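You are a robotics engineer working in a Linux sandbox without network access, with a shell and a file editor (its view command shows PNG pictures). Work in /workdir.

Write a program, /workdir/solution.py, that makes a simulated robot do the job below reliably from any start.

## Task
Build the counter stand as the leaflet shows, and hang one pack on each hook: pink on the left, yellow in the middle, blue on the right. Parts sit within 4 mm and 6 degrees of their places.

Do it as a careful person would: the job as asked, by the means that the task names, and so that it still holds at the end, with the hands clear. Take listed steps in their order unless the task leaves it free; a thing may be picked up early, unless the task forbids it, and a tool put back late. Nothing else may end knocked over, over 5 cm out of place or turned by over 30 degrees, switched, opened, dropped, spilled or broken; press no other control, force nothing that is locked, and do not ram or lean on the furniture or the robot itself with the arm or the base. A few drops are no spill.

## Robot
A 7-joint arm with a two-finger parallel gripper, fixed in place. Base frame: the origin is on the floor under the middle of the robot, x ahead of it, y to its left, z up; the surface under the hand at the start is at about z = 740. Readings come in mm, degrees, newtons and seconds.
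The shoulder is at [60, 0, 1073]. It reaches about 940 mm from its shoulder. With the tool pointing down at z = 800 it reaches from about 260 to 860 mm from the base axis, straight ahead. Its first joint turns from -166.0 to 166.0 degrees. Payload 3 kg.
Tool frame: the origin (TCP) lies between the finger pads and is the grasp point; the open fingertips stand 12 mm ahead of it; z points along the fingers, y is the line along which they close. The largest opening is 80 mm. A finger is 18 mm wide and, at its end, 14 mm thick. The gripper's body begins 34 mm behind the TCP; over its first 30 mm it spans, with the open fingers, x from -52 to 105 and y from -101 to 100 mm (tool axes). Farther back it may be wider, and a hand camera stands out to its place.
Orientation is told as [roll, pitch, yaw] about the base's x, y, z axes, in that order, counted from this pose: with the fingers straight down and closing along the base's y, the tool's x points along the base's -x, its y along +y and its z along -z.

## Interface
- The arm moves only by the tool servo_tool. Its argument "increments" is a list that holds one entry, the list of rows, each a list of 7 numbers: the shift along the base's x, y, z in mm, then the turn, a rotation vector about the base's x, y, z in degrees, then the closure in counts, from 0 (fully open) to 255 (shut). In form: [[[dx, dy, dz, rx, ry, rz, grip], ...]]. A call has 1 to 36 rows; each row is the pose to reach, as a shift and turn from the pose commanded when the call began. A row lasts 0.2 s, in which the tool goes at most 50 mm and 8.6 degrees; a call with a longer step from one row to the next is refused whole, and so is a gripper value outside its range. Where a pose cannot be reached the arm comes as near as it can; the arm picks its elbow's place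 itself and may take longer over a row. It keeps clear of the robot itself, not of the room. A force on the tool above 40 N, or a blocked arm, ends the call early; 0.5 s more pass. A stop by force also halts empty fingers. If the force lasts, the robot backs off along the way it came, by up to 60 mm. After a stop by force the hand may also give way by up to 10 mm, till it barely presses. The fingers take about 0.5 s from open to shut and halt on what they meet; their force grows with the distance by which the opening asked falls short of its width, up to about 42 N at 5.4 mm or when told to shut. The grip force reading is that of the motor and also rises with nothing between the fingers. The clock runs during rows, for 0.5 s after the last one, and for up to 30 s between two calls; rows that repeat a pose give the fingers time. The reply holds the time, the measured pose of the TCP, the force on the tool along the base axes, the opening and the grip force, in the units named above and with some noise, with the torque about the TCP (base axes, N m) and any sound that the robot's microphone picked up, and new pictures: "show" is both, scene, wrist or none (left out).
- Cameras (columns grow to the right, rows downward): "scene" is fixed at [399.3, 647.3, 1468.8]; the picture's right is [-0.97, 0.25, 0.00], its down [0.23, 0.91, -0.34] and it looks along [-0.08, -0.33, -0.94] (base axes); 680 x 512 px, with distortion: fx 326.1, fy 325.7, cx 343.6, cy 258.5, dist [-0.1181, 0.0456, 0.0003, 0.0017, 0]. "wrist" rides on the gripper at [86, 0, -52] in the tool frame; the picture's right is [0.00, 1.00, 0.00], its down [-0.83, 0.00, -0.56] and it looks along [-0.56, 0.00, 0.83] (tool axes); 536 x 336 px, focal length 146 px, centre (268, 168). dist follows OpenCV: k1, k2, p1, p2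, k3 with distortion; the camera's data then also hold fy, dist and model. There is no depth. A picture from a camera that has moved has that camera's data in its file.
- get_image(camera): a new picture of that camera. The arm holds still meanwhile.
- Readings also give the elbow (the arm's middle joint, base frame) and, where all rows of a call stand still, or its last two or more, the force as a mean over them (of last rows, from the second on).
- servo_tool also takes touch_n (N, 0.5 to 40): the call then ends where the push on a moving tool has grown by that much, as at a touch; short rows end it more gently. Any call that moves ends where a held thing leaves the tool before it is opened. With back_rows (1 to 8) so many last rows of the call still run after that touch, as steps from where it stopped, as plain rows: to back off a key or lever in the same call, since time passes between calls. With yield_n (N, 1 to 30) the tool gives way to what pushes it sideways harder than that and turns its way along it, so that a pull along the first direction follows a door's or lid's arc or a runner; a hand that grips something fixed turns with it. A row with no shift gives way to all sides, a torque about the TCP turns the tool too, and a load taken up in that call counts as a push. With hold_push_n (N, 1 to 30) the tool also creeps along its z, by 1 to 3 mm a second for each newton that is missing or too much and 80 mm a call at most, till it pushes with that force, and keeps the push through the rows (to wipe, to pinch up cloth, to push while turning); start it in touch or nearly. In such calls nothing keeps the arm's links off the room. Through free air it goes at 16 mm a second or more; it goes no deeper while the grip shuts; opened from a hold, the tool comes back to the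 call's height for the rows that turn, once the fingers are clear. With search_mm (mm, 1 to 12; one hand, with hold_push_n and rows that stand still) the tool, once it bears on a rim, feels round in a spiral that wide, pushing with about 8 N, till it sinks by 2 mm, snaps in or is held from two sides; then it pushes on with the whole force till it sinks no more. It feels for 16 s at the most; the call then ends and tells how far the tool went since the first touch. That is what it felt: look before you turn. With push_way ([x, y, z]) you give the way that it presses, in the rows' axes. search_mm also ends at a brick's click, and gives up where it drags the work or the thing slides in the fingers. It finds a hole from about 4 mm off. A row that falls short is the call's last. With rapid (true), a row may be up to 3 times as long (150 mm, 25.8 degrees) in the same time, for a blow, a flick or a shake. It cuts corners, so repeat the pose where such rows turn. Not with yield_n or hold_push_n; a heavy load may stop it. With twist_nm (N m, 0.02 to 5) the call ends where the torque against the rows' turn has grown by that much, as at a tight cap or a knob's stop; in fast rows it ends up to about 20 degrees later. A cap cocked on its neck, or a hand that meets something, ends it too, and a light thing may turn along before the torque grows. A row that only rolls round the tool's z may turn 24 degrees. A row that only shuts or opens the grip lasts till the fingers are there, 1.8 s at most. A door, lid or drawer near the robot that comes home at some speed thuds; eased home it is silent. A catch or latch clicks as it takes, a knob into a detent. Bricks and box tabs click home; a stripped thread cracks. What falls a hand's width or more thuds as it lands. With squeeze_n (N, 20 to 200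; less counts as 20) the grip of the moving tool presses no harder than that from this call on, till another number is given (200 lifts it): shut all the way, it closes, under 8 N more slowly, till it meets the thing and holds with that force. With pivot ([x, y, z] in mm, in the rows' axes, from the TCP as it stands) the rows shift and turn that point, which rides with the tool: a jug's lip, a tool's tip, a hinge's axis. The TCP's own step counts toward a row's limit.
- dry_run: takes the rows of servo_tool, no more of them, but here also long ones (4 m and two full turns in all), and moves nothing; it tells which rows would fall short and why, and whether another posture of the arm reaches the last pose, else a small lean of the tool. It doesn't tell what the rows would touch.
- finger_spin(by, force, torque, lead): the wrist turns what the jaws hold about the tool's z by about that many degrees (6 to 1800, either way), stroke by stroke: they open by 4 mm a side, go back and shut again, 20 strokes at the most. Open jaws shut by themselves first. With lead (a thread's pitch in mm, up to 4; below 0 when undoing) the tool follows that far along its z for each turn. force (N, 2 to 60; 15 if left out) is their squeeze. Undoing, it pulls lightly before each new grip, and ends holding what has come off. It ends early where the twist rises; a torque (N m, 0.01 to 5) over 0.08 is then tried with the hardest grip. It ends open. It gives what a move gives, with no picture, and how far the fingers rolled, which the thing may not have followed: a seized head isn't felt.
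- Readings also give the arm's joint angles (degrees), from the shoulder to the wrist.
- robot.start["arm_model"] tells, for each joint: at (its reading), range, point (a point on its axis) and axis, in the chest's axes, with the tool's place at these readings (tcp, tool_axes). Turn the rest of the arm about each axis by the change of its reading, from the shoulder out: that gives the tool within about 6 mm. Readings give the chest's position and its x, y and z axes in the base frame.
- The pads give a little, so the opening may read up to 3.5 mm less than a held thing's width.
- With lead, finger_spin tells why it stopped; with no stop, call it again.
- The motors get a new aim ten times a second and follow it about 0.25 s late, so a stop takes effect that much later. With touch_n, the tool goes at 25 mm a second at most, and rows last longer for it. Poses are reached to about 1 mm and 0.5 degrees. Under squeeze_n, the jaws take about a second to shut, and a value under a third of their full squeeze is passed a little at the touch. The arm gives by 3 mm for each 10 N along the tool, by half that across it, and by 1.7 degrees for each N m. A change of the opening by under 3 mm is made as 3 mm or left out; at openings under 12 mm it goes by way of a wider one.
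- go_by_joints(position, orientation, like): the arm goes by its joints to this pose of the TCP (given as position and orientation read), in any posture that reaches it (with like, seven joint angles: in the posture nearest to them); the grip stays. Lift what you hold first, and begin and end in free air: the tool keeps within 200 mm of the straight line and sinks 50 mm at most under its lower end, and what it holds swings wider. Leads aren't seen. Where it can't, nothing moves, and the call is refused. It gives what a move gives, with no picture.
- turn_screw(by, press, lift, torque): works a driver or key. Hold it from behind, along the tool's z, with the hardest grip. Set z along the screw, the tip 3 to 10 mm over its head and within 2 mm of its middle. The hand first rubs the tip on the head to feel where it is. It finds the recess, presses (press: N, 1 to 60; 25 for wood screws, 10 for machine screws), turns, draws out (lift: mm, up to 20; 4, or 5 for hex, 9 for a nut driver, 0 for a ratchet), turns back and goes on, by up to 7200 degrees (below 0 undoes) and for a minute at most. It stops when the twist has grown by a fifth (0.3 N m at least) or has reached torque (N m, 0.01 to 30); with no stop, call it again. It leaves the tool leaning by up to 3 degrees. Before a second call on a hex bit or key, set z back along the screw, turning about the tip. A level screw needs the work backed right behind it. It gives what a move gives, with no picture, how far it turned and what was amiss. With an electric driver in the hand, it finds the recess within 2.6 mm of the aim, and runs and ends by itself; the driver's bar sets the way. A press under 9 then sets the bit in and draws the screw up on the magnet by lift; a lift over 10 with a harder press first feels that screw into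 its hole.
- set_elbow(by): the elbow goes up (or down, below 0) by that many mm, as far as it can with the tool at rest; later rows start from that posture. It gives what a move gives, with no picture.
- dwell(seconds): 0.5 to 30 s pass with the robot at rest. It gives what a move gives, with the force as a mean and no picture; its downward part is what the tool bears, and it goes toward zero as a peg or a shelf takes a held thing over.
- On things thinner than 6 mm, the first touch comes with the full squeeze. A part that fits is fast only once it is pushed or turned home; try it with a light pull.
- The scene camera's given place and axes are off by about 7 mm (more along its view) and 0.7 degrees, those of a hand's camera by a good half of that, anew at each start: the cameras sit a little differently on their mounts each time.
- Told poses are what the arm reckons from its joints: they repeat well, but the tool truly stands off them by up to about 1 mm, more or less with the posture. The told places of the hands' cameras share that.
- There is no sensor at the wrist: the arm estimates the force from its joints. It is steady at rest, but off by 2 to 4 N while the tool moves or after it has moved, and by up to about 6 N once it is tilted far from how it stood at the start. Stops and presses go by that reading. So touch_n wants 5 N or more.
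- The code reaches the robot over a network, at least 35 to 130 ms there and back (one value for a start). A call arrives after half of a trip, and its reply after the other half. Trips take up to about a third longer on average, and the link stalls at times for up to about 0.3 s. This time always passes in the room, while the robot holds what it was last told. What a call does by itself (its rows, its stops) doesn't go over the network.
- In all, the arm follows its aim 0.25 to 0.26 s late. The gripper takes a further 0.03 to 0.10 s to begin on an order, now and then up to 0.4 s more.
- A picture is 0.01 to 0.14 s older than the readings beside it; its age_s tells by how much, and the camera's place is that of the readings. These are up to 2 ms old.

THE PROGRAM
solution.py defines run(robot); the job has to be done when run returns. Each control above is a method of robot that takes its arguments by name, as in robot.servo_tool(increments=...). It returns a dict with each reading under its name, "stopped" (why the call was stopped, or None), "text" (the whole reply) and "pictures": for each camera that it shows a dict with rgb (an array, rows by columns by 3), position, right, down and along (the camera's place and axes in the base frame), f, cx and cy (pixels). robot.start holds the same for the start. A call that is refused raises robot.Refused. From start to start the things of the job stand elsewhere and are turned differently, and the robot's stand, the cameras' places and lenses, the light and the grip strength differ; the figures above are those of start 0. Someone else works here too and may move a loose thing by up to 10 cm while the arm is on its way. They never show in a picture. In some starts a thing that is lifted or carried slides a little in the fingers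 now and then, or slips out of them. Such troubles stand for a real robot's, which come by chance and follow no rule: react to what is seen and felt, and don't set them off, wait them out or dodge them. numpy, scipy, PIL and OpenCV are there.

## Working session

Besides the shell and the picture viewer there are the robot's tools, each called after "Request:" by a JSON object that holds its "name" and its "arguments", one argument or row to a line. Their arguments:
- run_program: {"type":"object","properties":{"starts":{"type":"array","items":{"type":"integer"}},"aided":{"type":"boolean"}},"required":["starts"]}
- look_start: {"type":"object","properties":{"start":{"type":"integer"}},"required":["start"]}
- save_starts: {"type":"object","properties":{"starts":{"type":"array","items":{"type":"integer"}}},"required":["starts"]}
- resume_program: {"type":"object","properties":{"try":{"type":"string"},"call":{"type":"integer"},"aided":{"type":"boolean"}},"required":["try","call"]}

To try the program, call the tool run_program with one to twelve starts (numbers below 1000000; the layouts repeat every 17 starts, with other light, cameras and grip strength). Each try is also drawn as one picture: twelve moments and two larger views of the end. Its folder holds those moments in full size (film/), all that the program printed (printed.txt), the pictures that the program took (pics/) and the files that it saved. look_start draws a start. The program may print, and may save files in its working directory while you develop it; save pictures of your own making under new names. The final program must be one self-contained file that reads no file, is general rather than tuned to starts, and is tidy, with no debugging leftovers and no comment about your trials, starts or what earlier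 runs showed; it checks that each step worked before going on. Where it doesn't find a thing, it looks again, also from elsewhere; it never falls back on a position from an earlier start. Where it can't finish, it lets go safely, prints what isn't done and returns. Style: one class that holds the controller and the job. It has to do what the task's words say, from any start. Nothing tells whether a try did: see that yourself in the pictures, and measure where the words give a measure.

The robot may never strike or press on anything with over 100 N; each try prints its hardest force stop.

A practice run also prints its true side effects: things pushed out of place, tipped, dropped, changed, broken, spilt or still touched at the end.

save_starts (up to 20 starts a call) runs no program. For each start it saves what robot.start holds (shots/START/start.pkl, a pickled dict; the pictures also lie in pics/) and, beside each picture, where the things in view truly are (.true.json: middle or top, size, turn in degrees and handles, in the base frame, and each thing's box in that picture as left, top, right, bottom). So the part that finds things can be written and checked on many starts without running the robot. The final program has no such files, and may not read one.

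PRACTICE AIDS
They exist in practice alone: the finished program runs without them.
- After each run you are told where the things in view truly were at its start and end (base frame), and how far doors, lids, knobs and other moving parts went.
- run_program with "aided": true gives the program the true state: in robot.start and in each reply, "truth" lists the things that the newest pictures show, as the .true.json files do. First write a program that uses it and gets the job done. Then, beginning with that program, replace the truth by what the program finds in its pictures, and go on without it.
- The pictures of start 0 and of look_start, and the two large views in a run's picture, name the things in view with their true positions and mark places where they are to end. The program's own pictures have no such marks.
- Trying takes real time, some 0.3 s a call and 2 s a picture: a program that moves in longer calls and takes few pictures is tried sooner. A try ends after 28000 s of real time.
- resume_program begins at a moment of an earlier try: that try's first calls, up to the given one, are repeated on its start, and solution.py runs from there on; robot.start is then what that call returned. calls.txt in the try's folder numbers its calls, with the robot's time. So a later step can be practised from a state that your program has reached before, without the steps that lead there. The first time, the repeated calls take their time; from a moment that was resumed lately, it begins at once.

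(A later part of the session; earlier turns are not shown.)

```bash
cd /workdir; head -c 29000 src/e_job.py
```

```text
    # ------------------------------------------------------------------ looking

    def _photo(self, camera="wrist"):
        return self._view(self.robot.get_image(camera=camera), camera)

    def _roomy(self, goals):
        """Whether the hand can stand freely at each of these poses."""
        opening = max(self.opening, self.reply["opening"])
        return self._clearance(goals[:, None], self._posture(goals), opening, CLUTTER)[:, 0] > 12

    def _look_from(self, goals):
        """Takes a picture from each of the poses that the hand can get to."""
        return [self._photo() for goal in goals[self._roomy(goals)] if self._travel(goal)]

    def _look_at(self, point, distance, count):
        """Takes pictures of a point from well spread sides, from farther off where there is no room."""
        pitches, yaws, scales = lattice((-20, 0, 20), range(0, 360, 30), (1, 1.3, 1.7)).T
        turns = stations(*((*point, pitch, yaw) for pitch, yaw in zip(pitches, yaws)))
        goals = turns @ shifts(-self.mount[:3, 3] - np.outer(scales * distance, SIGHT))
        sights, eyes = goals[:, :3, :3] @ SIGHT, (goals @ self.mount)[:, :3, 3]
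        covered = [any(hidden(np.array([point]) - 15 * sight, eye, other)[0] for other in self._others())
                   for sight, eye in zip(sights, eyes)]
        wrists = self._posture(goals)[:, 6]
        merits = np.where(self._roomy(goals), -scales - covered - np.abs(wrists) / 1000, -np.inf)
        chosen, novelty = [], np.ones(len(goals))
        for _ in range(count):
            chosen.append((merits + novelty + 0.1 * sights[:, 2]).argmax())
            novelty = np.minimum(novelty, norm(sights - sights[chosen[-1]], axis=1))
            merits[chosen[-1]] = -np.inf
        return self._look_from(goals[sorted(chosen, key=lambda k: wrists[k] * -self.reply["joint angles"][6])])

    def _rebase(self, base, views):
        """Makes the base's measured pose the origin of the stand's frame."""
        self.frame, base.pose = self.frame @ base.pose, np.eye(4)
        for view in views:
            self._aim(view)
            view.colours = None

    def _find_base(self):
        """Finds the base, calibrates the hand's camera on it, and gives the pictures taken for that."""
        self.frame, self.eye, self.hand_rim, self.things = pose(z=TABLE_HEIGHT), np.eye(4), 31, []
        if self.mishap:
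            self._run([pose(rz=-np.copysign(25, self.tool[1, 3])) @ self.tool], 30)
        self.things = self._find_standing("base", [self._photo("scene"), self._photo()], ((150, 950), (-800, 800)))
        if not self.things or self.things[0].score < 0.3:
            raise RuntimeError("the base was not found")
        base, kind, spread = self.things[0], KINDS["base"], (10, 10, 1, 0.005, 0.005, 2)
        base.pose = pose(*base.pose[:2, 3], rz=heading(base.pose))
        self._rebase(base, [])
        views = self._look_from(OVERVIEW if self.tool[1, 3] < 0 else OVERVIEW[::-1])
        if len(views) < 2:
            raise RuntimeError("the base is out of reach")
        white = self._shade(kind.marks[0][1], views)
        table = self._shade(BASE_RIM, views) / white
        self.white, self.table_tint = white / white[1], np.log(table / table[1])
        base.pose = self._climb(kind, base.pose, base.pose, (12, 12, 0, 0, 0, 2), views, self._layers(kind, views))[1]
        self._fit(base, views, base.pose, spread, (4, 3, 3, 2, 1.5, 1.5), calibrate=True)
        self.hand_rim = 7
        self._rebase(base, views)
        if self._match(base, views) < 0.3:
            raise RuntimeError("the base was not found")
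        views += self._look_from(BASE_VIEWS)
        self._fit(base, views, base.pose, spread, (4, 3, 2, 1.5, 1.5, 1), calibrate=True)
        self._rebase(base, views)
        return views

    def _survey(self):
        """Finds the base, the parts that stand ready, and where the table is bare."""
        views = self._find_base() + self._look_from(STOCK_VIEWS)
        for name, count in COUNTS.items():
            while count:
                found = [thing for thing in self._find_standing(name, views, TABLE, count) if thing.score > 0.38]
                if not found:
                    break
                count -= len(found)
                self.things += found
                for thing in found:
                    thing.sure = max(thing.score, self._match(thing, views) - 0.1) > 0.47 or name not in HANDLING
        self.things += [new_thing("holder", thing.pose, body=HOLDERS[thing.name])
                        for thing in self._others() if thing.name in HOLDERS]
        cells = lattice(*(np.arange(low, high, MAP_CELL) for low, high in TABLE), 0)[:, None]
        bare = np.max([self._share("table", cells, [view], [self._colours(view)]) for view in views], 0) > 0.5
        bare = np.pad(bare.reshape(self.room.shape)[1:-1, 1:-1].astype(np.uint8), 1)
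        self.room = MAP_CELL * cv2.distanceTransform(bare, cv2.DIST_L2, 3)
        self._list_missing()
        self.mishap = None

    def _list_missing(self):
        """Notes the parts that are still to be found."""
        for name in HANDLING:
            for _ in range(COUNTS[name] - sum(thing.name == name for thing in self.things)):
                self.things.append(new_thing(name, pose(*SEARCH_SPOTS[0], -POST_LENGTH)))
                self.things[-1].sure = False

    def _doubt(self, thing):
        """Marks a part as one that has to be found anew."""
        thing.sure = False
        for place in self.places:
            if place.thing is thing:
                place.thing = None

    def _measure(self, thing, views, spread, pivot=None, earlier=()):
        """Measures a part anew, doubts it if the views don't show it there, and tells whether they do."""
        before = thing.pose
        self._fit(thing, [*earlier, *views], middle_of(thing) if pivot is None else pivot, spread, (5, 3, 2, 1.5, 1.5))
        thing.views = [*earlier, *views]
        if self._match(thing, views) < LEAST_MATCH:
            thing.pose = before
            self._doubt(thing)
        return thing.sure

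    def _locate(self, thing):
        """Seeks a part where it was last and then all over the table, and looks closely at what may be it."""
        best, tried, last = None, [], thing.pose
        for spot in [middle_of(thing)[:2, 3], *SEARCH_SPOTS]:
            views = self._look_at((*spot, thing.shape.middle[2]), 300 + thing.shape.size[2] / 4, 3)
            for guess in self._find_fallen(thing.name, views, last)[:2]:
                middle = middle_of(guess)[:3, 3]
                if guess.score < 0.25 or any(norm(middle - point) < 20 for point in tried):
                    continue
                tried.append(middle)
                thing.pose = guess.pose
                close = self._look_at(middle, 150 + thing.shape.size.max() / 6, 4)
                for found in self._find_fallen(thing.name, close, guess.pose)[:1]:
                    best = found if not best or found.score > best.score else best
                if best and best.score > CLEAR_SCORE:
                    break
            if best and best.score > CLEAR_SCORE:
                break
        self.things = [other for other in self.things if other is not thing]
        if best and best.score > 0.38:
            best.astray = True
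            self.things.append(best)

    def _take_stock(self):
        """After a mishap checks all parts; finds those in doubt, and sees which places are filled."""
        if self.mishap:
            views = self._look_from(OVERVIEW if self.tool[1, 3] < 0 else OVERVIEW[::-1])
            for thing in self._others():
                if thing.name in HANDLING and self._match(thing, views) < LEAST_MATCH:
                    self._doubt(thing)
            self.mishap = None
        for thing in [thing for thing in self.things if not thing.sure]:
            self._locate(thing)
        for place in self.places:
            if not place.thing and all(support.thing for support in place.supports):
                place.thing = next((thing for thing in self._loose(place.name) if self._sits(thing, place)), None)

    # ------------------------------------------------------------------ choosing a move

    def _loose(self, name=None):
        """The known parts, of one kind or of all, that are not in a place."""
        return [thing for thing in self._others() if thing.name in HANDLING and name in (None, thing.name)
                and not any(place.thing is thing for place in self.places)]

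    def _efforts(self, thing, at, entry, grasps, roll=0):
        """What each grasp costs on a part at a pose (endless where there is no room), and the wrist's angle."""
        tools = at @ grasps.pose @ pose(rx=roll)
        costs, wrists = np.full(len(tools), np.inf), np.zeros(len(tools))
        able = (tools[:, 2, 2] < 0.15) & (grasps.sink * roll == 0)
        if able.any():
            steps = interpolate([*around(at, entry), at], 26, 7) @ inv(at)
            paths = np.concatenate([steps @ tools[able, None],
                                    tools[able, None] @ interpolate([np.eye(4), BACK], 26, 7)[1:]], 1)
            joints = self._posture(paths[:, 0])
            gaps = self._clearance(paths, joints, opening_for(thing, grasps.width[able], roll), 0, thing).min(1)
            costs[able], wrists[able] = np.where(gaps > -1, cramp(gaps), np.inf), joints[:, 6]
        return costs, wrists

    def _takes(self, thing, grasps, wrists=0):
        """The ways to take a part as it lies, one for each grasp that has room."""
        ways = list(itertools.product(HANDLING[thing.name].rolls, (0, 180) if thing.kind.two_faced else (0,)))
        costs = []
        for roll, flip in ways:
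            at = thing.pose @ pose(rz=flip)
            efforts, turned = self._efforts(thing, at, [LIFT], grasps, roll)
            for snag in self.snags:
                offs = difference(snag, at @ grasps.pose @ pose(rx=roll))
                efforts += 10 * np.exp(-((offs / 16) ** 2).sum(1))
            costs.append(efforts + grasps.cost + abs(roll) / 2.5 + np.abs(turned - wrists) / 200)
        return [Record(thing=thing, index=k, grasp=grasps[k], cost=cost, roll=ways[way][0], flip=ways[way][1], stop=None)
                for k, (cost, way) in enumerate(zip(np.min(costs, 0), np.argmin(costs, 0))) if cost < np.inf]

    def _direct_move(self, thing, goal, grasps):
        """The best move that brings a part straight into its place, or None."""
        efforts, wrists = self._efforts(thing, goal, HANDLING[thing.name].entry[:-1], grasps)
        able = efforts < np.inf
        moves = self._takes(thing, grasps[able], wrists[able]) if able.any() else []
        for move in moves:
            move.cost += efforts[able][move.index]
        return min(moves, key=lambda move: move.cost, default=None)

    def _stops(self, thing, rests):
        """Poses in which a part can be set down on bare table or on an upright, with their costs."""
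        spots = lattice(*(np.arange(low, high, 30) for low, high in TABLE), 0)
        stops = []
        for yaw in range(0, 360, 30):
            for rest in rests:
                poses = shifts(spots) @ pose(rz=yaw) @ rest
                cells = (transform(poses, thing.shape.points[::4])[..., :2] - TABLE[:, 0]) // MAP_CELL
                cells = np.clip(cells, 0, np.subtract(self.room.shape, 1)).astype(int)
                room = self.room[cells[..., 0], cells[..., 1]].min(1)
                costs = norm(spots[:, :2] - PARKING, axis=1) / 60 + np.maximum(50 - room, 0) / 10
                stops += [(poses[k], costs[k]) for k in np.argsort(costs + 1000 * (room < 20))[:2] if room[k] >= 20]
            stops += [(post.thing.pose @ pose(z=POST_LENGTH, rz=yaw) @ perch, 6)
                      for post in self.places[:2] if post.thing for perch in HANDLING[thing.name].perches]
        others = [other for other in self._others(thing) if other.name != "upright" or other.astray]
        return [(stop, cost) for stop, cost in stops
                if not any(overlap(Record(shape=thing.shape, pose=stop), other) for other in others)]

    def _stopover_move(self, thing, goal=None):
        """The best move that sets a part down, so that it can go on from there to its goal; or None."""
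        way, best = HANDLING[thing.name], None
        moves = sorted(self._takes(thing, way.grasps), key=lambda move: move.cost)[:30]
        onward = way.usual.cost
        if goal is not None:
            onward = self._efforts(thing, goal, way.entry[:-1], way.grasps)[0] + way.grasps.cost
        later = np.argsort(onward)[:30]
        for stop, cost in self._stops(thing, way.rests) if moves else ():
            costs = self._efforts(thing, stop, SET_DOWN[:-1], way.grasps[[move.index for move in moves]])[0]
            costs += [move.cost + cost for move in moves]
            if costs.min() < (best.cost if best else np.inf):
                costs += (self._efforts(thing, stop, [LIFT], way.grasps[later])[0] + onward[later]).min()
            if costs.min() < (best.cost if best else np.inf):
                best = Record(**{**vars(moves[costs.argmin()]), "cost": costs.min(), "stop": stop})
        return best

    def _clearing_move(self, thing, goal):
        """The move that sets aside a loose neighbour which keeps a part from its goal, or None."""
        points = np.vstack([transform(at, thing.shape.points) for at in (thing.pose, goal)])
        neighbours = sorted((other for other in self._loose() if other is not thing), key=lambda other: norm(
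            points[:, None] - transform(other.pose, other.shape.points[::3]), axis=2).min())
        for neighbour in neighbours[:3]:
            things, self.things = self.things, [other for other in self.things if other is not neighbour]
            freed = self._direct_move(thing, goal, HANDLING[thing.name].grasps) or self._stopover_move(thing, goal)
            self.things = things
            move = freed and self._stopover_move(neighbour)
            if move:
                return move
        return None

    def _choose(self, place):
        """The next move for a place.  Stray parts go first; hooks for the right side come from the right."""
        goal, way, loose = self._goal(place), HANDLING[place.name], self._loose(place.name)
        side = -1 if goal[1, 3] < -20 and place.name == "hook" else 1
        plans = (partial(self._direct_move, grasps=way.usual), partial(self._direct_move, grasps=way.grasps),
                 self._stopover_move, self._clearing_move)
        for astray, plan in itertools.product((True, False), plans):
            moves = [move for thing in loose if thing.astray == astray and (move := plan(thing, goal))]
            if moves:
                return min(moves, key=lambda move: move.cost + side * norm(move.thing.pose[:2, 3]) / 80)
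        raise RuntimeError(f"no {place.name} can be taken")

    # ------------------------------------------------------------------ handling

    def _bring(self, goal):
        if not self._travel(goal):
            raise RuntimeError("there is no free way")

    def _take(self, move):
        """Looks at a part from just above, grips it and lifts it."""
        thing, grasp = move.thing, move.grasp
        thing.pose = thing.pose @ pose(rz=move.flip)
        rolled = grasp.pose @ pose(rx=move.roll)
        self.snags.append(thing.pose @ rolled)
        self.opening = opening_for(thing, grasp.width, move.roll)
        self._bring(thing.pose @ rolled @ BACK)
        if not self._measure(thing, [self._photo()], (3, 3, 1, 0.5, 1, 2), earlier=thing.views):
            self.snags.pop()
            raise RuntimeError(f"the {thing.name} is no longer where it was")
        tool = thing.pose @ rolled
        if grasp.sink and tool[2, 2] < -0.996:
            tool = moved(tool, np.r_[0, 0, 0, np.degrees(np.cross(tool[:3, 2], (0, 0, -1)))])
        if not (self._feel(tool @ pose(z=-40)) and self._feel(tool, 3)):
            self._abandon(thing, f"the fingers met something on their way to the {thing.name}")
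        if grasp.sink:
            self._feel(tool @ pose(z=grasp.sink), 1)
            self._run([self.tool @ pose(z=-0.4)], 1)
        self._set_opening(0)
        if not max(0.4 * grasp.width, grasp.width - 3.5) < self.reply["opening"] < grasp.width + 2:
            self._set_opening(opening_for(thing, grasp.width, move.roll))
            self._abandon(thing, f"the fingers missed the {thing.name}")
        self.snags.pop()
        off = difference(np.eye(4), inv(self.tool) @ tool)
        self.held, self.held_width = thing, grasp.width
        self.grip = from_twist(off * (1, 0, 1, 0, 1, 0)) @ inv(grasp.pose)
        if not self._run([LIFT @ self.tool], 8, touch_n=25):
            self.snags.append(tool)
            self._run([tool], 4, touch_n=12)
            self._release()
            self._doubt(thing)
            raise RuntimeError(f"the {thing.name} did not come free")

    def _abandon(self, thing, reason):
        self._feel(self.tool @ BACK)
        self._doubt(thing)
        raise RuntimeError(reason)

    def _release(self):
        """Opens the fingers and draws them back."""
        thing, self.held = self.held, None
        self._set_opening(opening_for(thing, self.held_width))
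        self._feel(self.tool @ BACK, 8)

    def _gauge(self, view):
        """Measures how the part sits in the fingers; it may have slid between them."""
        thing, fits = self.held, []
        for x, z, pitch in lattice(SLIDES, SLIDES, (0, -9, 9)):
            thing.pose = self.tool @ pose(x, 0, z, ry=pitch) @ self.grip
            fits.append((self._match(thing, [view]), thing.pose))
        starts = [self.tool @ self.grip] + [start for _, start in sorted(fits, key=lambda fit: -fit[0])[:12]]
        best = LEAST_MATCH, starts[0]
        for k, thing.pose in enumerate(starts):
            self._fit(thing, [view], self.tool, (3, 0.3, 3, 0.3, 2, 0.3), (5, 3, 2, 1.5, 1.5))
            best = max(best, (self._match(thing, [view]) - 0.05 * (k > 0), thing.pose), key=lambda fit: fit[0])
        thing.pose = best[1]
        self.grip = inv(self.tool) @ thing.pose

    def _set_down(self, stop):
        """Lowers the held part till it touches, and lets go of it."""
        thing = self.held
        self._bring(around(stop, SET_DOWN)[0] @ inv(self.grip))
        self._gauge(self._photo())
        above, near, below = around(stop, SET_DOWN) @ inv(self.grip)
        if self._feel(above) and self._feel(near):
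            self._feel(below, 1)
        self._release()
        self._doubt(thing)

    def _unload(self):
        """Sets the held part down: in one of its rests if the grip allows, or else as it is held."""
        thing = self.held
        grasp = np.rec.array([(inv(self.grip), self.held_width, 0, 0)], GRASP)
        as_held = pose(*-middle_of(thing)[:2, 3], -transform(thing.pose, thing.shape.corners)[:, 2].min()) @ thing.pose
        for rests in (HANDLING[thing.name].rests, [as_held]):
            stops = [(cost + self._efforts(thing, stop, SET_DOWN[:-1], grasp)[0][0], stop)
                     for stop, cost in self._stops(thing, rests)]
            cost, stop = min(stops, key=lambda entry: entry[0], default=(np.inf, None))
            if cost < np.inf:
                return self._set_down(stop)
        self._let_go()

    def _let_go(self):
        """Lowers the held part onto whatever is under it."""
        thing = self.held
        self._feel(pose(z=-self.tool[2, 3]) @ self.tool, 3)
        self._release()
        self._doubt(thing)

    def _enter(self, path, goal):
        """Feels along the way into a place, and tells whether the part is home; if not, it backs out."""
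        done = 0
        while done < len(path) - 1 and self._feel(path[done]):
            done += 1
        if done == len(path) - 1:
            self._feel(path[-1])
            if self.held.pose[2, 3] - goal[2, 3] < 3.5:
                return True
        self._run(path[:max(done, 1)][::-1], 8)
        return False

    def _put(self, place):
        """Brings the held part into its place, lets go and checks how it sits."""
        thing, entry = self.held, HANDLING[place.name].entry
        self._bring(around(self._goal(place), entry)[0] @ inv(self.grip))
        for nudge in NUDGES:
            view = self._photo()
            self._gauge(view)
            if len(place.supports) == 1:
                support = place.supports[0].thing
                if not self._measure(support, [view], (1, 1, 0.5, 0.3, 1, 0.5), earlier=support.views[-1:]):
                    raise RuntimeError(f"the {support.name} is no longer in its place")
            goal = self._goal(place)
            if self._enter(pose(*nudge) @ around(goal, entry) @ inv(self.grip), goal):
                break
        else:
            raise RuntimeError(f"the {thing.name} did not go into its place")
        self._release()
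        thing.pose, thing.astray, place.thing = goal, False, thing
        self._check(place, [self._photo()], (2, 2, 1, 0.5, 2, 1))

    # ------------------------------------------------------------------ the job

    @staticmethod
    def _places():
        """The leaflet's steps in their order; a place's spot is given in the frame of what bears it."""
        def place(name, spot, *supports):
            places.append(Record(name=name, spot=np.array([spot], float), supports=supports, thing=None, tries=0))
            return places[-1]

        places = []
        posts = [place("upright", (0, side * POST_Y, SOCKET_FLOOR)) for side in SIDES]
        place("strip", (CHANNEL_X, 0, CHANNEL_FLOOR))
        for floor in CRADLE_FLOORS:
            bar = place("bar", (CRADLE_X, 0, floor), *posts)
            hooks = {colour: place("hook", (0, NOTCHES[colour], NOTCH_FLOOR), bar)
                     for colour in ("blue", "pink", "yellow")}
            for colour, hook in hooks.items():
                place(colour, (PACK_X, 0, ARM_TOP), hook)
        place("header", (0, 0, SLOT_FLOOR - HEADER_TAB), *posts)
        return places

    @staticmethod
    def _goal(place):
        """The pose in which a part belongs, by the measured poses of what bears it."""
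        bearers = [support.thing.pose for support in place.supports] or [np.eye(4)]
        points = transform(np.array(bearers), place.spot)[:, 0]
        if len(bearers) == 2:
            dx, dy, _ = points[0] - points[1]
            return pose(*points.mean(0), rz=np.degrees(np.arctan2(-dx, dy)))
        return pose(*points[0]) @ pose(z=-HOLE[1] if place.name in NOTCHES else 0)

    def _sits(self, thing, place):
        """Whether a part is in a place; a pack may hang anywhere along its hook."""
        if thing.kind.two_faced and thing.pose[0, 0] < 0:
            thing.pose = thing.pose @ pose(rz=180)
        anchor, limits = (pose(z=HOLE[1]), (24, 7, 4.5, 12, 12, 25)) if place.name in NOTCHES else (
            shifts(thing.shape.middle), (3.5, 3.5, 3.5, 6, 8, 6))
        return (np.abs(difference(self._goal(place) @ anchor, thing.pose @ anchor)) < limits).all()

    def _check(self, place, views, spread, pivot=None):
        """Measures the part in a place, and doubts it unless it sits there."""
        thing = place.thing
        if self._measure(thing, views, spread, pivot) and not self._sits(thing, place):
            self._doubt(thing)

    def _measure_posts(self, posts):
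        views = self._look_from(POST_VIEWS)
        for post in posts:
            post.thing.pose = self._goal(post)
            self._check(post, views, (0.4, 0.4, 0.5, 0.5, 0.5, 0.7), post.thing.pose @ pose(z=15))
        if not all(post.thing for post in posts):
            raise RuntimeError("an upright is not in its socket")

    def _free_hemmed_bar(self):
        """Sets a bar aside if the uprights would later stand in the way of taking it."""
        self._take_stock()
        bars, grasps = self._loose("bar"), HANDLING["bar"].usual
        costs, things = [], self.things
        for self.things in (things + [new_thing("upright", self._goal(post)) for post in self.places[:2]], things):
            costs.append([min((move.cost for move in self._takes(bar, grasps)), default=50) for bar in bars])
        for bar, after, before in zip(bars, *costs):
            if (after > before + 2 or bar.pose[0, 3] > 0) and (move := self._stopover_move(bar)):
                self._take(move)
                self._set_down(move.stop)
                self._take_stock()

    def _advance(self):
        """Makes one move for the first place that is open; with none left, inspects the whole stand."""
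        if self.held:
            self._unload()
        self._take_stock()
        place = next((place for place in self.places if not place.thing and place.tries < TRIES
                      and all(support.thing for support in place.supports)), None)
        if place is None:
            return self._inspect()
        place.tries += 1
        if not self._loose(place.name):
            place.tries += 3
            return self._list_missing()
        if len(place.supports) == 2:
            self._measure_posts(place.supports)
        move = self._choose(place)
        self._take(move)
        return self._put(place) if move.stop is None else self._set_down(move.stop)

    def _inspect(self):
        views = self._look_from(FRONT_VIEWS)
        for place in self.places:
            if place.thing and all(support.thing for support in place.supports):
                spread = (8, 3, 1, 3, 3, 5) if place.name in NOTCHES else (1, 2, 1, 0.5, 1, 0.5)
                self._check(place, views, spread)
        self.inspected = all(thing.sure for thing in self.things)

    def _attempt(self, step):
        """Runs a step, and tells whether it went through."""
        try:
            step()
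        except (RuntimeError, self.robot.Refused) as mishap:
            self.mishap = str(mishap)
            return False
        return True

    def build(self):
        if any(self._attempt(self._survey) for _ in range(5)):
            self._attempt(self._free_hemmed_bar)
            for _ in range(MOVES):
                if self._attempt(self._advance) and self.inspected:
                    break
            if self.held and not self._attempt(self._unload) and self.held:
                self._attempt(self._let_go)
            if not self.inspected:
                self._attempt(partial(self._bring, HOME))
        left = [place.name + " pack" * (place.name in NOTCHES) for place in self.places if not place.thing]
        print(f"Not done: {', '.join(left)}." if left else "The stand is built and the packs hang on their hooks.")


def run(robot):
    StandBuilder(robot).build()
```

```bash
cd /workdir; tail -c +29001 src/e_job.py; cat dev/log.py dev/mk.py
```

```text
# ---- development wrapper
import pickle, time, traceback, warnings
warnings.simplefilter('ignore')
np.set_printoptions(precision=1, suppress=True, linewidth=200)
LOG = []
def show(T): return np.r_[T[:3, 3], Rotation.from_matrix(T[:3, :3]).as_euler('xyz', degrees=True)]
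def note(*a):
    LOG.append(' '.join(str(x) for x in a))
USUAL = ('clock', 'position', 'orientation', 'ft_force', 'ft_torque', 'opening', 'finger_force', 'joint angles', 'elbow', 'chest position', 'chest axes', 'mean force', "joints allow a turn about the tool's z of", 'stops so far')
class Tape:
    def __init__(s, robot):
        s.robot, s.start, s.Refused, s.tape, s.b, s.pics = robot, robot.start, robot.Refused, [], None, 0
        s.keep('start', {}, robot.start)
    def keep(s, name, k, r):
        r = dict(r)
        if r.get('pictures'):
            r['pictures'] = {c: dict(p, rgb=cv2.imencode('.png', np.asarray(p['rgb']))[1].tobytes()) for c, p in r['pictures'].items()}
        s.tape.append((name, k, r))
    def __getattr__(s, name):
        def call(**k):
            r = getattr(s.robot, name)(**k); s.keep(name, k, r); n = len(s.tape) - 1
            if name == 'get_image':
                s.truth = r.get('truth', []); note('  #%d photo' % n); return r
            extra = [l[:150] for l in r['text'].split('\n') if l.split(':')[0] not in USUAL]
            T = inv(s.b.frame) @ s.b._tool_in_robot(r) @ DOWN
            note('  #%d %.0fs' % (n, r['clock']), name if name != 'servo_tool' else ('feel' if 'touch_n' in k else 'move'), show(T), 'F', r['ft_force'], 'op', r['opening'], 'q3 %.0f q4 %.0f q6 %.0f' % tuple(np.array(r['joint angles'])[[2, 3, 5]]), *extra)
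            return r
        return call
class Logged(StandBuilder):
    def true(s, thing):
        c = transform(s.frame @ thing.pose, thing.shape.middle[None])[0]
        T = sorted(getattr(s.robot, 'truth', []), key=lambda t: norm(t['centre'] - c))[:1]
        return ' '.join('| truth-est %s tilt %s' % ((t['centre'] - c) @ s.frame[:3, :3], t['tilt']) for t in T if norm(t['centre'] - c) < 60)
    def _survey(s):
        super()._survey()
        note('SURVEY frame', show(s.frame), 'eye', difference(np.eye(4), s.eye))
        for th in s.things[1:]:
            if th.name != 'holder': note('   ', th.name, '%.2f' % th.score, show(th.pose), '' if th.sure else 'UNSURE')
    def _measure(s, thing, views, *a, **k):
        before = thing.pose; r = super()._measure(thing, views, *a, **k)
        note('    fit', thing.name, '%.2f' % s._match(thing, views), show(thing.pose), 'moved', difference(before, thing.pose), s.true(thing)); return r
    def _gauge(s, view):
        before = s.grip; super()._gauge(view); d = difference(before, s.grip); m = transform(s.grip @ inv(before), np.zeros((1, 3)))[0]
        note('    gauge', s.held.name, '%.2f' % s._match(s.held, [view]), 'slide', m, d[3:], s.true(s.held), 'SLID' if norm(m) > 3.5 else '')
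    def _doubt(s, thing):
        note('DOUBT', thing.name, show(thing.pose)); super()._doubt(thing)
    def _find_fallen(s, name, views, hint):
        f = super()._find_fallen(name, views, hint)
        note('    search', name, len(views), *['%.2f %s %s' % (t.score, show(t.pose).round().astype(int).tolist(), s.true(t) if t is f[0] else '') for t in f[:2]]); return f
    def _locate(s, thing):
        note('LOCATE', thing.name, 'from call', len(s.robot.tape)); s.robot.states[len(s.robot.tape)] = snapshot(s)
        n = len(s.things); super()._locate(thing)
        note('FOUND' if len(s.things) == n else 'NOTFOUND', thing.name, '%.2f' % s.things[-1].score, show(s.things[-1].pose))
    def _choose(s, place):
        s.robot.states[len(s.robot.tape)] = snapshot(s); return super()._choose(place)
    def _take(s, o):
        T = o.thing.pose @ pose(rz=o.flip) @ o.grasp.pose
        note('TAKE', o.thing.name, show(o.thing.pose), 'tool', show(T @ DOWN), 'w', o.grasp.width, 'roll', o.roll, 'cost %.1f' % o.cost, 'sink' if o.grasp.sink else '', 'astray' if o.thing.astray else ''); return super()._take(o)
    def _put(s, place):
        note('PUT', place.name, show(s._goal(place))); return super()._put(place)
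    def _set_down(s, stop):
        note('SETDOWN', s.held.name, show(stop)); return super()._set_down(stop)
    def _plan(s, goal):
        c = super()._plan(goal)
        if c is None: note('NOWAY', show(s.tool @ DOWN), show(goal @ DOWN)); s.robot.states['noway%d' % len(s.robot.tape)] = dict(snapshot(s), goal=goal)
        return c
    def _attempt(s, step):
        ok = super()._attempt(step)
        if not ok: note('MISHAP', s.mishap); s.robot.events.append('#%d %s' % (len(s.robot.tape) - 1, s.mishap))
        return ok
def snapshot(s):
    d = {k: getattr(s, k) for k in ('frame', 'eye', 'mount', 'white', 'table_tint', 'hand_rim', 'opening', 'grip', 'held_width')}
    index = lambda x: next((k for k, t in enumerate(s.things) if t is x), None)
    return dict(d, room=s.room.astype(np.uint8), things=[(t.name, t.pose.copy(), t.sure, t.astray, next((n for n in HOLDERS if HOLDERS[n] is t.shape), None)) for t in s.things],
                placed=[index(p.thing) for p in s.places], held=index(s.held), snags=list(s.snags))
Builder = Logged
def run(robot):
    tape = Tape(robot); tape.states = {}; tape.events = []; b = Builder(tape); tape.b = b; t = time.time()
    try: b.build()
    except Exception:
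        note(traceback.format_exc()); print(traceback.format_exc()[-300:])
        try: tape.get_image(camera='wrist'); tape.get_image(camera='scene')
        except Exception: pass
    note('real %.0f cpu %.0f' % (time.time() - t, time.process_time())); print(LOG[-1], 'calls', len(tape.tape), *tape.events[:8])
    open('log.txt', 'w').write('\n'.join(LOG) + '\n'); pickle.dump(tape.tape, open('tape.pkl', 'wb')); pickle.dump(tape.states, open('states.pkl', 'wb'))
"""mk.py [dev]: concatenates the pieces into solution.py"""
import sys,glob
def source():
    order=['a_geometry','b_parts','b2_robot','b3_handling','c_vision','d_motion','e_job']
    return ''.join(open(f'/workdir/src/{n}.py').read() for n in order)
if __name__=='__main__':
    s=source()
    for a in sys.argv[1:]: s+='\n'+open(f'/workdir/dev/{a}.py').read()
    open('/workdir/solution.py','w').write(s); print(len(s.split('\n')),'lines')
```

```bash
cd /workdir; grep -n "_gauge" -A16 dev/src_v1/e_job.py | sed -n 1,90p; for s in 1 5 6 7 8 13 14; do echo == $s; grep -E "gauge" runs/014_start$s/log.txt | head -24 | cut -c1-120 | grep SLID | head -6; done
```

```text
130:    def _gauge(self, view):
131-        """Measures how the part sits in the fingers."""
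132-        score = self._refit(self.held, [view], (3, 0.3, 3, 0.3, 2, 0.3), self.tool)
133-        self.grip = inv(self.tool) @ self.held.pose
134-        return score
135-
136-    def _put(self, place):
137-        thing, way = self.held, HANDLING[self.held.name]
138-        self._travel(self._goal(place) @ place.entry[0] @ inv(self.grip))
139-        for nudge in ((0, 0, 0), (0, 0, 0), (1.5, 0, 0), (-1.5, 0, 0), (0, 1.5, 0), (0, -1.5, 0)):
140-            view = self._photo()
141:            self._gauge(view)
142-            if len(place.supports) == 1:
143-                support = place.supports[0].thing
144-                support.views = support.views[-1:] + [view]
145-                self._refit(support, support.views, (1, 1, 0.5, 0.3, 1, 0.5))
146-            goal = self._goal(place)
147-            path = [goal @ pose(*nudge) @ step @ inv(self.grip) for step in place.entry]
148-            done = 0
149-            while done < len(path) - 1 and (self._feel([path[done]]) or norm(self.tool[:3, 3] - path[done][:3, 3]) < 2.5):
150-                done += 1
151-            if done == len(path) - 1:
152-                self._feel(path[-1:])
153-                if thing.pose[2, 3] - goal[2, 3] < 3.5:
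154-                    break
155-            self._run(path[:max(done, 1)][::-1], 8)
156-        else:
157-            raise RuntimeError(f"the {thing.name} did not go into its place")
== 1
    gauge blue 0.88 slide [-4.1 -0.1  2.2] [ 0.3  2.9 -0.1] | truth-est [-2.4  0.   0.2] tilt 1 SLID
    gauge header 0.74 slide [12.  -0.  -8.5] [-0.  -8.7  0.1]  SLID
    gauge header 0.82 slide [16.3  0.   3.1] [-0.  -8.6  0.1]  SLID
== 5
    gauge pink 0.94 slide [ 4.1 -0.1 -7.4] [-0.  -1.8  0. ] | truth-est [ 0.3 -4.  -9.6] tilt 0 SLID
    gauge pink 0.91 slide [ 15.6  -0.  -12.4] [-0.  -9.1 -0. ] | truth-est [ -2.4 -11.    0.3] tilt 90 SLID
    gauge yellow 0.83 slide [  5.7  -0.  -11.4] [ 0.2 -1.7 -0. ] | truth-est [ 0.4 -3.8 -9.2] tilt 0 SLID
== 6
    gauge strip 0.91 slide [-0.2 -0.2 -7.8] [-0.1  1.6  0. ]  SLID
    gauge blue 0.73 slide [-17.7   0.1   1.9] [-0.1 -1.7  0.1] | truth-est [ -0.3 -18.7   1.9] tilt 0 SLID
== 7
    gauge blue 0.89 slide [  6.   0. -10.] [ -0.1 -11.9  -0.1] | truth-est [  0.4  -4.7 -13.2] tilt 1 SLID
    gauge blue 0.93 slide [ 4.  -0.1  1.2] [-0.1 -1.  -0. ] | truth-est [  0.6  -3.5 -10.7] tilt 11 SLID
    gauge blue 0.89 slide [-12.9   0.1  15.8] [-0.1 -1.5  0. ] | truth-est [ -8.5 -16.3   0.1] tilt 91 SLID
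    gauge pink 0.94 slide [ 2.1 -0.1  3.4] [ 0.1 -1.4 -0.1] | truth-est [-0.  -0.9 -2.4] tilt 1 SLID
== 8
    gauge strip 0.58 slide [-10.   -0.   11.6] [0.1 9.2 0. ]  SLID
    gauge strip 0.62 slide [-17.6   0.1   7.3] [-0.   8.6 -0.2]  SLID
    gauge strip 0.61 slide [-1.2 -0.  -3.7] [-0.  -0.6 -0.1]  SLID
    gauge strip 0.68 slide [-4.5 -0.1 -7.6] [ 0.  -0.2 -0.1]  SLID
    gauge strip 0.55 slide [17.2 -0.  -3. ] [-0.1 -0.1  0. ]  SLID
    gauge strip 0.57 slide [ 4.8 -0.1 -7.7] [-0.   0.5 -0. ]  SLID
== 13
    gauge strip 0.61 slide [  3.3   0.1 -16.1] [ 0.1 -8.7  0.1]  SLID
    gauge strip 0.79 slide [ -3.4   0.1 -15.8] [ 0.3 -8.9  0. ]  SLID
    gauge strip 0.84 slide [-12.   -0.1   0.6] [ 0.1 -9.3  0. ]  SLID
    gauge strip 0.92 slide [-15.    0.   -8.1] [-0. -9.  0.]  SLID
    gauge strip 0.91 slide [-12.4  -0.2  -4.4] [ 0.1 -8.9 -0. ]  SLID
    gauge strip 0.89 slide [-8.3 -0.1 -4.5] [ 0.1 -8.9 -0.1]  SLID
== 14
    gauge header 0.68 slide [-16.1  -0.  -15.9] [-0.1 -8.9 -0.1]  SLID
    gauge yellow 0.51 slide [-14.7  -0.1  16.1] [ -0.2 -10.4  -0. ] | truth-est [  0.3 -22.8  20. ] tilt 0 SLID
    gauge yellow 0.65 slide [ 16.3   0.2 -11.9] [ 0.1 -1.3  0.1] | truth-est [-0.3 -6.5  9.6] tilt 10 SLID
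    gauge yellow 0.78 slide [ 0.4  0.  -7. ] [-0.  -8.4  0. ] | truth-est [  0.8 -15.7   7.2] tilt 12 SLID
    gauge yellow 0.72 slide [ 8.1 -0.   0.3] [-0.1 -0.3 -0. ] | truth-est [ 0.7 -6.9  6.4] tilt 21 SLID
    gauge header 0.86 slide [16.  -0.1  4. ] [-0.1  0.5 -0. ]  SLID
```

```bash
cd /workdir; cat dev/off.py dev/lib.py; cat dev/replay.py; cat dev/py; cat dev/ed.py
```

```text
"""offline survey from a tape's photos"""
from replay import *
import re
class Off(StandBuilder):
    def __init__(s,t):
        s.t=t; super().__init__(Replay(t)); s.photos=[n for n,c in enumerate(t) if c[0]=='get_image' and 'wrist' in c[2]['pictures']]
    def at(s,n):
        s.reply=next(s.t[k][2] for k in range(n,-1,-1) if 'position' in s.t[k][2]); return s._view(unpack(s.t[n][2]))
    def _photo(s,camera='wrist'): return s._view(s.robot.start,camera)
    def _look_from(s,goals):
        out=[]
        for g in goals:
            for n in s.photos[:12]:
                s.reply=next(s.t[k][2] for k in range(n,-1,-1) if 'position' in s.t[k][2])
                if norm(s.tool[:3,3]-g[:3,3])<30: out.append(s.at(n)); break
        s.seen=getattr(s,'seen',[])+out
        return out
def surveyed(run,start,fresh=False):
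    import os
    b=Off(tape(run,start)); f=f'/tmp/sv_{run}_{start}.pkl'
    if os.path.exists(f) and not fresh:
        b.__dict__.update(pickle.load(open(f,'rb')))
        for th in b.things:
            if th.name in KINDS: th.kind=KINDS[th.name]; th.shape=th.kind.shape
    else:
        b._survey(); pickle.dump({k:v for k,v in b.__dict__.items() if k in('frame','eye','mount','white','table_tint','hand_rim','room','things','seen')},open(f,'wb'))
    return b
if __name__=='__main__':
    ims=[]
    for a in sys.argv[1:]:
        run,start=map(int,a.split(':')); t=time.time(); b=surveyed(run,start,True)
        print(start,show(b.frame)[2:],'base %.2f %.2f'%(b.things[0].score,b._match(b.things[0],b.seen[:4])),' '.join('%s%.2f/%.2f%s'%(t.name[:2],t.score,b._match(t,b.seen[:4]),'' if t.sure else '?') for t in b.things[1:] if t.name!='holder'),'%.0fs'%(time.time()-t))
import pickle, json, cv2, numpy as np
def load_start(i): return pickle.load(open(f'/workdir/shots/{i}/start.pkl','rb'))
def load_pic(path):
    c=json.load(open(path.replace('.png','.json')))
    c={k:(np.array(v,float) if isinstance(v,list) else v) for k,v in c.items()}
    c['rgb']=cv2.imread(path)[:,:,::-1].copy()
    return c
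def K(c): return np.array([[c['f'],0,c['cx']],[0,c.get('fy',c['f']),c['cy']],[0,0,1.]])
def Rc(c): return np.array([c['right'],c['down'],c['along']],float)
def proj(c,P):
    P=np.asarray(P,float); q=(P-c['position'])@Rc(c).T
    x=q[...,0]/q[...,2]; y=q[...,1]/q[...,2]
    if 'dist' in c:
        k1,k2,p1,p2,k3=c['dist']; r2=x*x+y*y; g=1+k1*r2+k2*r2*r2+k3*r2**3
        x,y=x*g+2*p1*x*y+p2*(r2+2*x*x), y*g+p1*(r2+2*y*y)+2*p2*x*y
    return np.stack([c['f']*x+c['cx'],c.get('fy',c['f'])*y+c['cy']],-1)
def ray(c,uv):
    uv=np.asarray(uv,float).reshape(-1,1,2)
    n=cv2.undistortPoints(uv,K(c),np.array(c.get('dist',np.zeros(5)),float)).reshape(-1,2)
    d=np.c_[n,np.ones(len(n))]@Rc(c)
    return d/np.linalg.norm(d,axis=1,keepdims=True)
def onz(c,uv,z):
    d=ray(c,uv); return c['position']+d*((z-c['position'][2])/d[:,2])[:,None]
def onplane(c,uv,axis,v):
    d=ray(c,uv); return c['position']+d*((v-c['position'][axis])/d[:,axis])[:,None]
def tri(obs):
    A=np.zeros((3,3));b=np.zeros(3)
    for c,uv in obs:
        d=ray(c,uv)[0];M=np.eye(3)-np.outer(d,d);A+=M;b+=M@c['position']
    return np.linalg.solve(A,b)
def ortho(c,o,ex,ey,w,h,s=1.0,interp=cv2.INTER_CUBIC):
    u,v=np.meshgrid(np.arange(int(w*s))/s,np.arange(int(h*s))/s)
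    P=np.asarray(o,float)+u[...,None]*np.asarray(ex,float)+v[...,None]*np.asarray(ey,float)
    uv=proj(c,P).astype(np.float32)
    return cv2.remap(c['rgb'],uv[...,0],uv[...,1],interp)
def save(name,im): cv2.imwrite('/workdir/v/'+name+'.png',np.ascontiguousarray(im[:,:,::-1]))
def big(im,k): return cv2.resize(im,None,fx=k,fy=k,interpolation=cv2.INTER_CUBIC)
def grid(ims,n):
    ims=list(ims)
    while len(ims)%n: ims.append(np.zeros_like(ims[0]))
    return np.vstack([np.hstack(ims[i:i+n]) for i in range(0,len(ims),n)])
def shot(run,n):
    import glob
    d=glob.glob(f'/workdir/runs/{run:03d}_*')[0]
    return pickle.load(open(f'{d}/shot{n:03d}.pkl','rb'))
def W(run,n): return shot(run,n)['pictures']['wrist']
def bright(im,g=0.7): return (255*np.clip(im/200.,0,1)**g).astype(np.uint8)
def lab(im,t):
    im=np.ascontiguousarray(im); cv2.putText(im,str(t),(5,22),0,0.8,(255,255,0),2); return im
def crop(c,x,y,w,h,k,flip=True):
    im=c['rgb'][::-1,::-1] if flip else c['rgb']
    im=np.pad(im,((200,200),(200,200),(0,0)))
    return big(bright(im[y+200:y+h+200,x+200:x+w+200]),k)
def survey(i):
    import glob
    return pickle.load(open(glob.glob(f'/workdir/runs/*_start{i}/survey.pkl')[0],'rb'))
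SURV=[0,1,2,3,4,5,6,7,8,9,10,12,13,14,15,16]
"""Replays a tape offline: replies are given in order; stops when the calls differ in kind."""
import sys,time,pickle,glob; sys.path.insert(0,'/workdir/dev')
from mk import source
import lib
exec(source())
np.set_printoptions(precision=1,suppress=True,linewidth=190)
def show(T): return np.r_[T[:3,3],Rotation.from_matrix(T[:3,:3]).as_euler('xyz',degrees=True)]
class End(Exception): pass
def unpack(r):
    r=dict(r)
    if r.get('pictures'): r['pictures']={c:dict(p,rgb=cv2.imdecode(np.frombuffer(p['rgb'],np.uint8),1)) for c,p in r['pictures'].items()}
    return r
def tape(run,start): return pickle.load(open(glob.glob(f'/workdir/runs/{run:03d}_start{start}/tape.pkl')[0],'rb'))
class Replay:
    Refused=KeyError
    def __init__(s,t,stop=10**9): s.t,s.n,s.stop=t,0,stop; s.start=unpack(t[0][2])
    def __getattr__(s,name):
        def call(**k):
            if s.n+1>=min(len(s.t),s.stop+1) or s.t[s.n+1][0]!=name: raise End(s.n)
            s.n+=1; return unpack(s.t[s.n][2])
        return call
def upto(run,start,stop,cls=None):
    r=Replay(tape(run,start),stop); b=(cls or StandBuilder)(r)
    try: b.build()
    except End as e: pass
    return b
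def view_at(b,n):
    """the wrist view of call n, in b's frame"""
    t=b.robot.t; keep=b.reply
    b.reply=next(t[k][2] for k in range(n,-1,-1) if 'position' in t[k][2])
    v=b._view(unpack(t[n][2])); b.reply=keep; return v
def draw(b,v,things=None,k=2,flip=True):
    im=np.ascontiguousarray(lib.big(lib.bright(v.rgb),k))
    things=b.things if things is None else things
    for th in things:
        idx,px,nr=b._outline(th,v,[o for o in things if o is not th])
        for p in px: cv2.circle(im,tuple(np.round((p+0.5)*k-0.5).astype(int).tolist()),1,(255,0,0) if th.name not in('bar','pink') else (0,0,255),-1)
    return np.ascontiguousarray(im[::-1,::-1]) if flip and v.on_hand else im
#!/bin/bash
# runs a script from stdin with the dev modules importable
cd /workdir/dev; OMP_NUM_THREADS=1 exec python3 - "$@"
def edit(p,*pairs):
    p='/workdir/src/'+p+'.py' if '/' not in p else p; s=open(p).read()
    for a,b in pairs:
        assert s.count(a)==1,(p,a,s.count(a))
        s=s.replace(a,b)
    open(p,'w').write(s)
```

```bash
cd /workdir; grep -nE "TAKE|PUT|gauge|MISHAP" runs/014_start1/log.txt | cut -c1-150 | head -70; grep -n -B2 "gauge" runs/014_start1/log.txt | grep photo | tr '\n' ' '
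```

```text
45:TAKE upright [  65.3 -250.2    7.2   -0.1    0.     1.1] tool [  65.3 -249.9  271.2   -0.1  -25.     1.2] w 20.0 roll 0 cost 0.3  
53:PUT upright [  0.  140.   14.3   0.    0.    0. ]
56:    gauge upright 0.83 slide [-0.4  0.1  0. ] [0.  0.2 0. ] | truth-est [-0.8 -0.2 -0.4] tilt 0 
63:TAKE upright [  65.2 -330.4    7.2   -0.1   -0.     0.7] tool [  65.2 -329.9  271.2   -0.1  -25.     0.8] w 20.0 roll 0 cost 0.1  
72:PUT upright [   0.  -140.    14.3    0.     0.     0. ]
75:    gauge upright 0.86 slide [-0.2  0.1 -0.1] [ 0.2  0.1 -0.1] | truth-est [-1.   0.2 -0.1] tilt 0 
82:TAKE strip [-62.2 349.3   7.4  -0.   -6.8 -88.3] tool [-92.3 352.1  38.2  -6.8   0.    1.7] w 3.0 roll -17 cost 21.6  
90:PUT strip [-99.   0.  16.   0.   0.   0.]
94:    gauge strip 0.89 slide [ 0.   0.2 -2. ] [0.  0.6 0.1]  
107:TAKE bar [-75.4 235.3   8.   -0.1   0.2 -90. ] tool [-75.4 235.3  22.    0.2   0.1   0. ] w 8.0 roll 0 cost 0.8  
115:PUT bar [-12.3   0.2 105.4   0.    0.   -0. ]
118:    gauge bar 0.91 slide [-0.3  0.2 -0.2] [0.  0.2 0.1] | truth-est [-0.   0.2 -0.6] tilt 1 
129:TAKE hook [ -10.6 -305.3   39.5   -0.    -2.    -0. ] tool [ -11.1 -305.3   53.5    2.1  -19.   -90.7] w 15.1 roll 0 cost 1.8  
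138:PUT hook [-12.2 -84.9 122.7   0.    0.    0. ]
141:    gauge hook 0.79 slide [ 0.9  0.2 -1.2] [-0.1 -0.4  0. ] | truth-est [ 0.1 -0.3  0.4] tilt 1 
151:TAKE hook [ -10.6 -345.1   39.3   -0.    -1.9    0.9] tool [ -11.1 -345.1   53.3   -2.   -19.    91.5] w 15.1 roll 0 cost 1.8  
161:PUT hook [-12.3  85.1 122.7   0.    0.    0. ]
164:    gauge hook 0.88 slide [ 0.  -0.1 -0.6] [ 0.1 -0.1  0. ] | truth-est [-0.2  0.9  0.4] tilt 0 
174:TAKE hook [ -10.5 -265.4   39.2    0.    -2.     0.3] tool [ -11.  -265.4   53.2   -2.    12.    89.9] w 15.1 roll 0 cost 1.1  
182:PUT hook [-12.3  -0.1 122.7   0.    0.    0. ]
185:    gauge hook 0.84 slide [-0.3 -0.1 -0.3] [ 0.1 -0.2 -0. ] | truth-est [-0.2 -0.1  1. ] tilt 0 
195:TAKE blue [-189.5 -240.2    8.5    0.1    0.1   -0. ] tool [-189.3 -219.3  101.     0.1   -0.1   90. ] w 2.2 roll 0 cost 13.0  
203:PUT blue [-46.4 -85.1  24.4   0.    0.    0. ]
206:    gauge blue 0.87 slide [ 0.5  0.1 -1.5] [-0.  -0.4 -0. ] | truth-est [ 0.3  0.7 -2. ] tilt 0 
216:TAKE pink [-188.5 -320.2    8.6    0.    -0.1   -1.1] tool [-189.  -341.2  101.1    0.1    0.   -91.1] w 2.2 roll 0 cost 14.4  
225:PUT pink [-45.9  84.9  24.4   0.    0.    0. ]
228:    gauge pink 0.82 slide [ 0.3  0.1 -1.9] [ 0.1  0.1 -0.1] | truth-est [ 0.  -0.3 -1.7] tilt 0 
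238:TAKE yellow [-131.1 -240.7    7.8   -0.     0.     0.3] tool [-131.  -261.7  100.3   -0.    -0.   -89.7] w 2.2 roll 0 cost 14.7  
246:PUT yellow [-45.8  -0.1  23.2   0.    0.    0. ]
249:    gauge yellow 0.51 slide [ 0.8  0.1 -1.3] [ 0.1 -0.5 -0. ] | truth-est [-0.4  0.2 -0.8] tilt 0 
266:TAKE bar [-75.5 285.4   8.   -0.1   0.3 -90. ] tool [ -97.4  285.2   31.5   -0.3   -0.1 -180. ] w 8.0 roll 11 cost 7.0  
275:PUT bar [-15.    0.3 227.6   0.    0.   -0.1]
278:    gauge bar 0.89 slide [ 0.6 -0.  -2. ] [-0.   0.1 -0. ] | truth-est [-0.5  0.2  0.2] tilt 1 
289:TAKE hook [ -10.3 -425.1   38.5   -0.4   -2.     0. ] tool [ -10.8 -425.    52.5   -2.    -5.6   90.2] w 15.1 roll 0 cost 0.7  
297:PUT hook [-15.6 -84.6 244.7   0.    0.    0. ]
300:    gauge hook 0.79 slide [ 0.1 -0.  -1.2] [-0. -0.  0.] | truth-est [ 0.6 -0.1  0.6] tilt 1 
310:TAKE hook [ -10.5 -385.    38.8   -0.2   -2.     0.4] tool [ -11.  -385.    52.8    2.    -6.2  -89.8] w 15.1 roll 0 cost 0.7  
319:PUT hook [-15.4  85.4 244.8   0.    0.    0. ]
322:    gauge hook 0.78 slide [ 0.3  0.1 -1.7] [-0.   0.9 -0. ] | truth-est [ 0.2 -0.6 -0.2] tilt 1 
332:TAKE hook [ -10.2 -225.6   38.9   -0.1   -1.9   -0.1] tool [ -10.7 -225.6   52.9    2.4   35.9  -88.7] w 15.1 roll 0 cost 4.6  
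340:PUT hook [-15.5   0.6 244.7   0.    0.    0. ]
343:    gauge hook 0.90 slide [0.8 0.1 0.1] [-0.   0.2 -0. ] | truth-est [0.1 0.5 0.4] tilt 0 
353:TAKE blue [-130.9 -320.4    7.6    0.    -0.     0.1] tool [-130.9 -341.4  100.1    0.     0.   -89.9] w 2.2 roll 0 cost 15.8  
365:    gauge blue 0.90 slide [-0.4  0.1  0.4] [ 0.1 -1.5 -0.1] | truth-est [ 0.2 -0.8 -0.5] tilt 89 
402:TAKE blue [ -4.2 102.  305.  -78.5  89.2  10.1] tool [ -2.  191.5 306.4  -2.   67.8  86.7] w 64.0 roll 0 cost 9.7  astray
412:PUT blue [-48.4 -84.8 145.1   0.    0.    0. ]
415:    gauge blue 0.88 slide [-4.1 -0.1  2.2] [ 0.3  2.9 -0.1] | truth-est [-2.4  0.   0.2] tilt 1 SLID
425:TAKE pink [-131.  -400.2    7.8   -0.     0.     1.3] tool [-130.5 -421.2  100.3   -0.    -0.   -88.7] w 2.2 roll 0 cost 14.5  
434:PUT pink [-49.1  86.  145.2   0.    0.    0. ]
437:    gauge pink 0.88 slide [ 0.   0.1 -1.4] [-0.1 -0.4 -0.1] | truth-est [-0.3  0.9 -0.7] tilt 0 
447:TAKE yellow [-189.2 -400.3    7.9   -0.1    0.     0.4] tool [-189.3 -379.2  100.4    0.     0.1   90.4] w 2.2 roll 0 cost 14.8  
457:PUT yellow [-48.9   1.3 145.5   0.    0.    0. ]
460:    gauge yellow 0.80 slide [ 0.1  0.  -0.4] [-0.1 -0.4 -0. ] | truth-est [-0.3  0.   0.1] tilt 0 
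477:TAKE header [-75.1 386.2   5.5   0.2  -1.5  89.9] tool [-74.9 384.7  61.5  -1.5  -0.2 179.9] w 3.0 roll 0 cost 0.3  
487:PUT header [ -3.1   0.5 270.3   0.    0.   -0.1]
490:    gauge header 0.74 slide [12.  -0.  -8.5] [-0.  -8.7  0.1]  SLID
495:    gauge header 0.82 slide [16.3  0.   3.1] [-0.  -8.6  0.1]  SLID
55-  #32 photo 74-  #46 photo 93-  #60 photo 117-  #77 photo 140-  #95 photo 163-  #112 photo 184-  #127 photo 205-  #142 photo 227-  #158 photo 248-  #173 photo 277-  #194 photo 299-  #211 photo 321-  #227 photo 342-  #242 photo 364-  #258 photo 414-  #298 photo 436-  #314 photo 459-  #331 photo 489-  #353 photo 494-  #357 photo 
```

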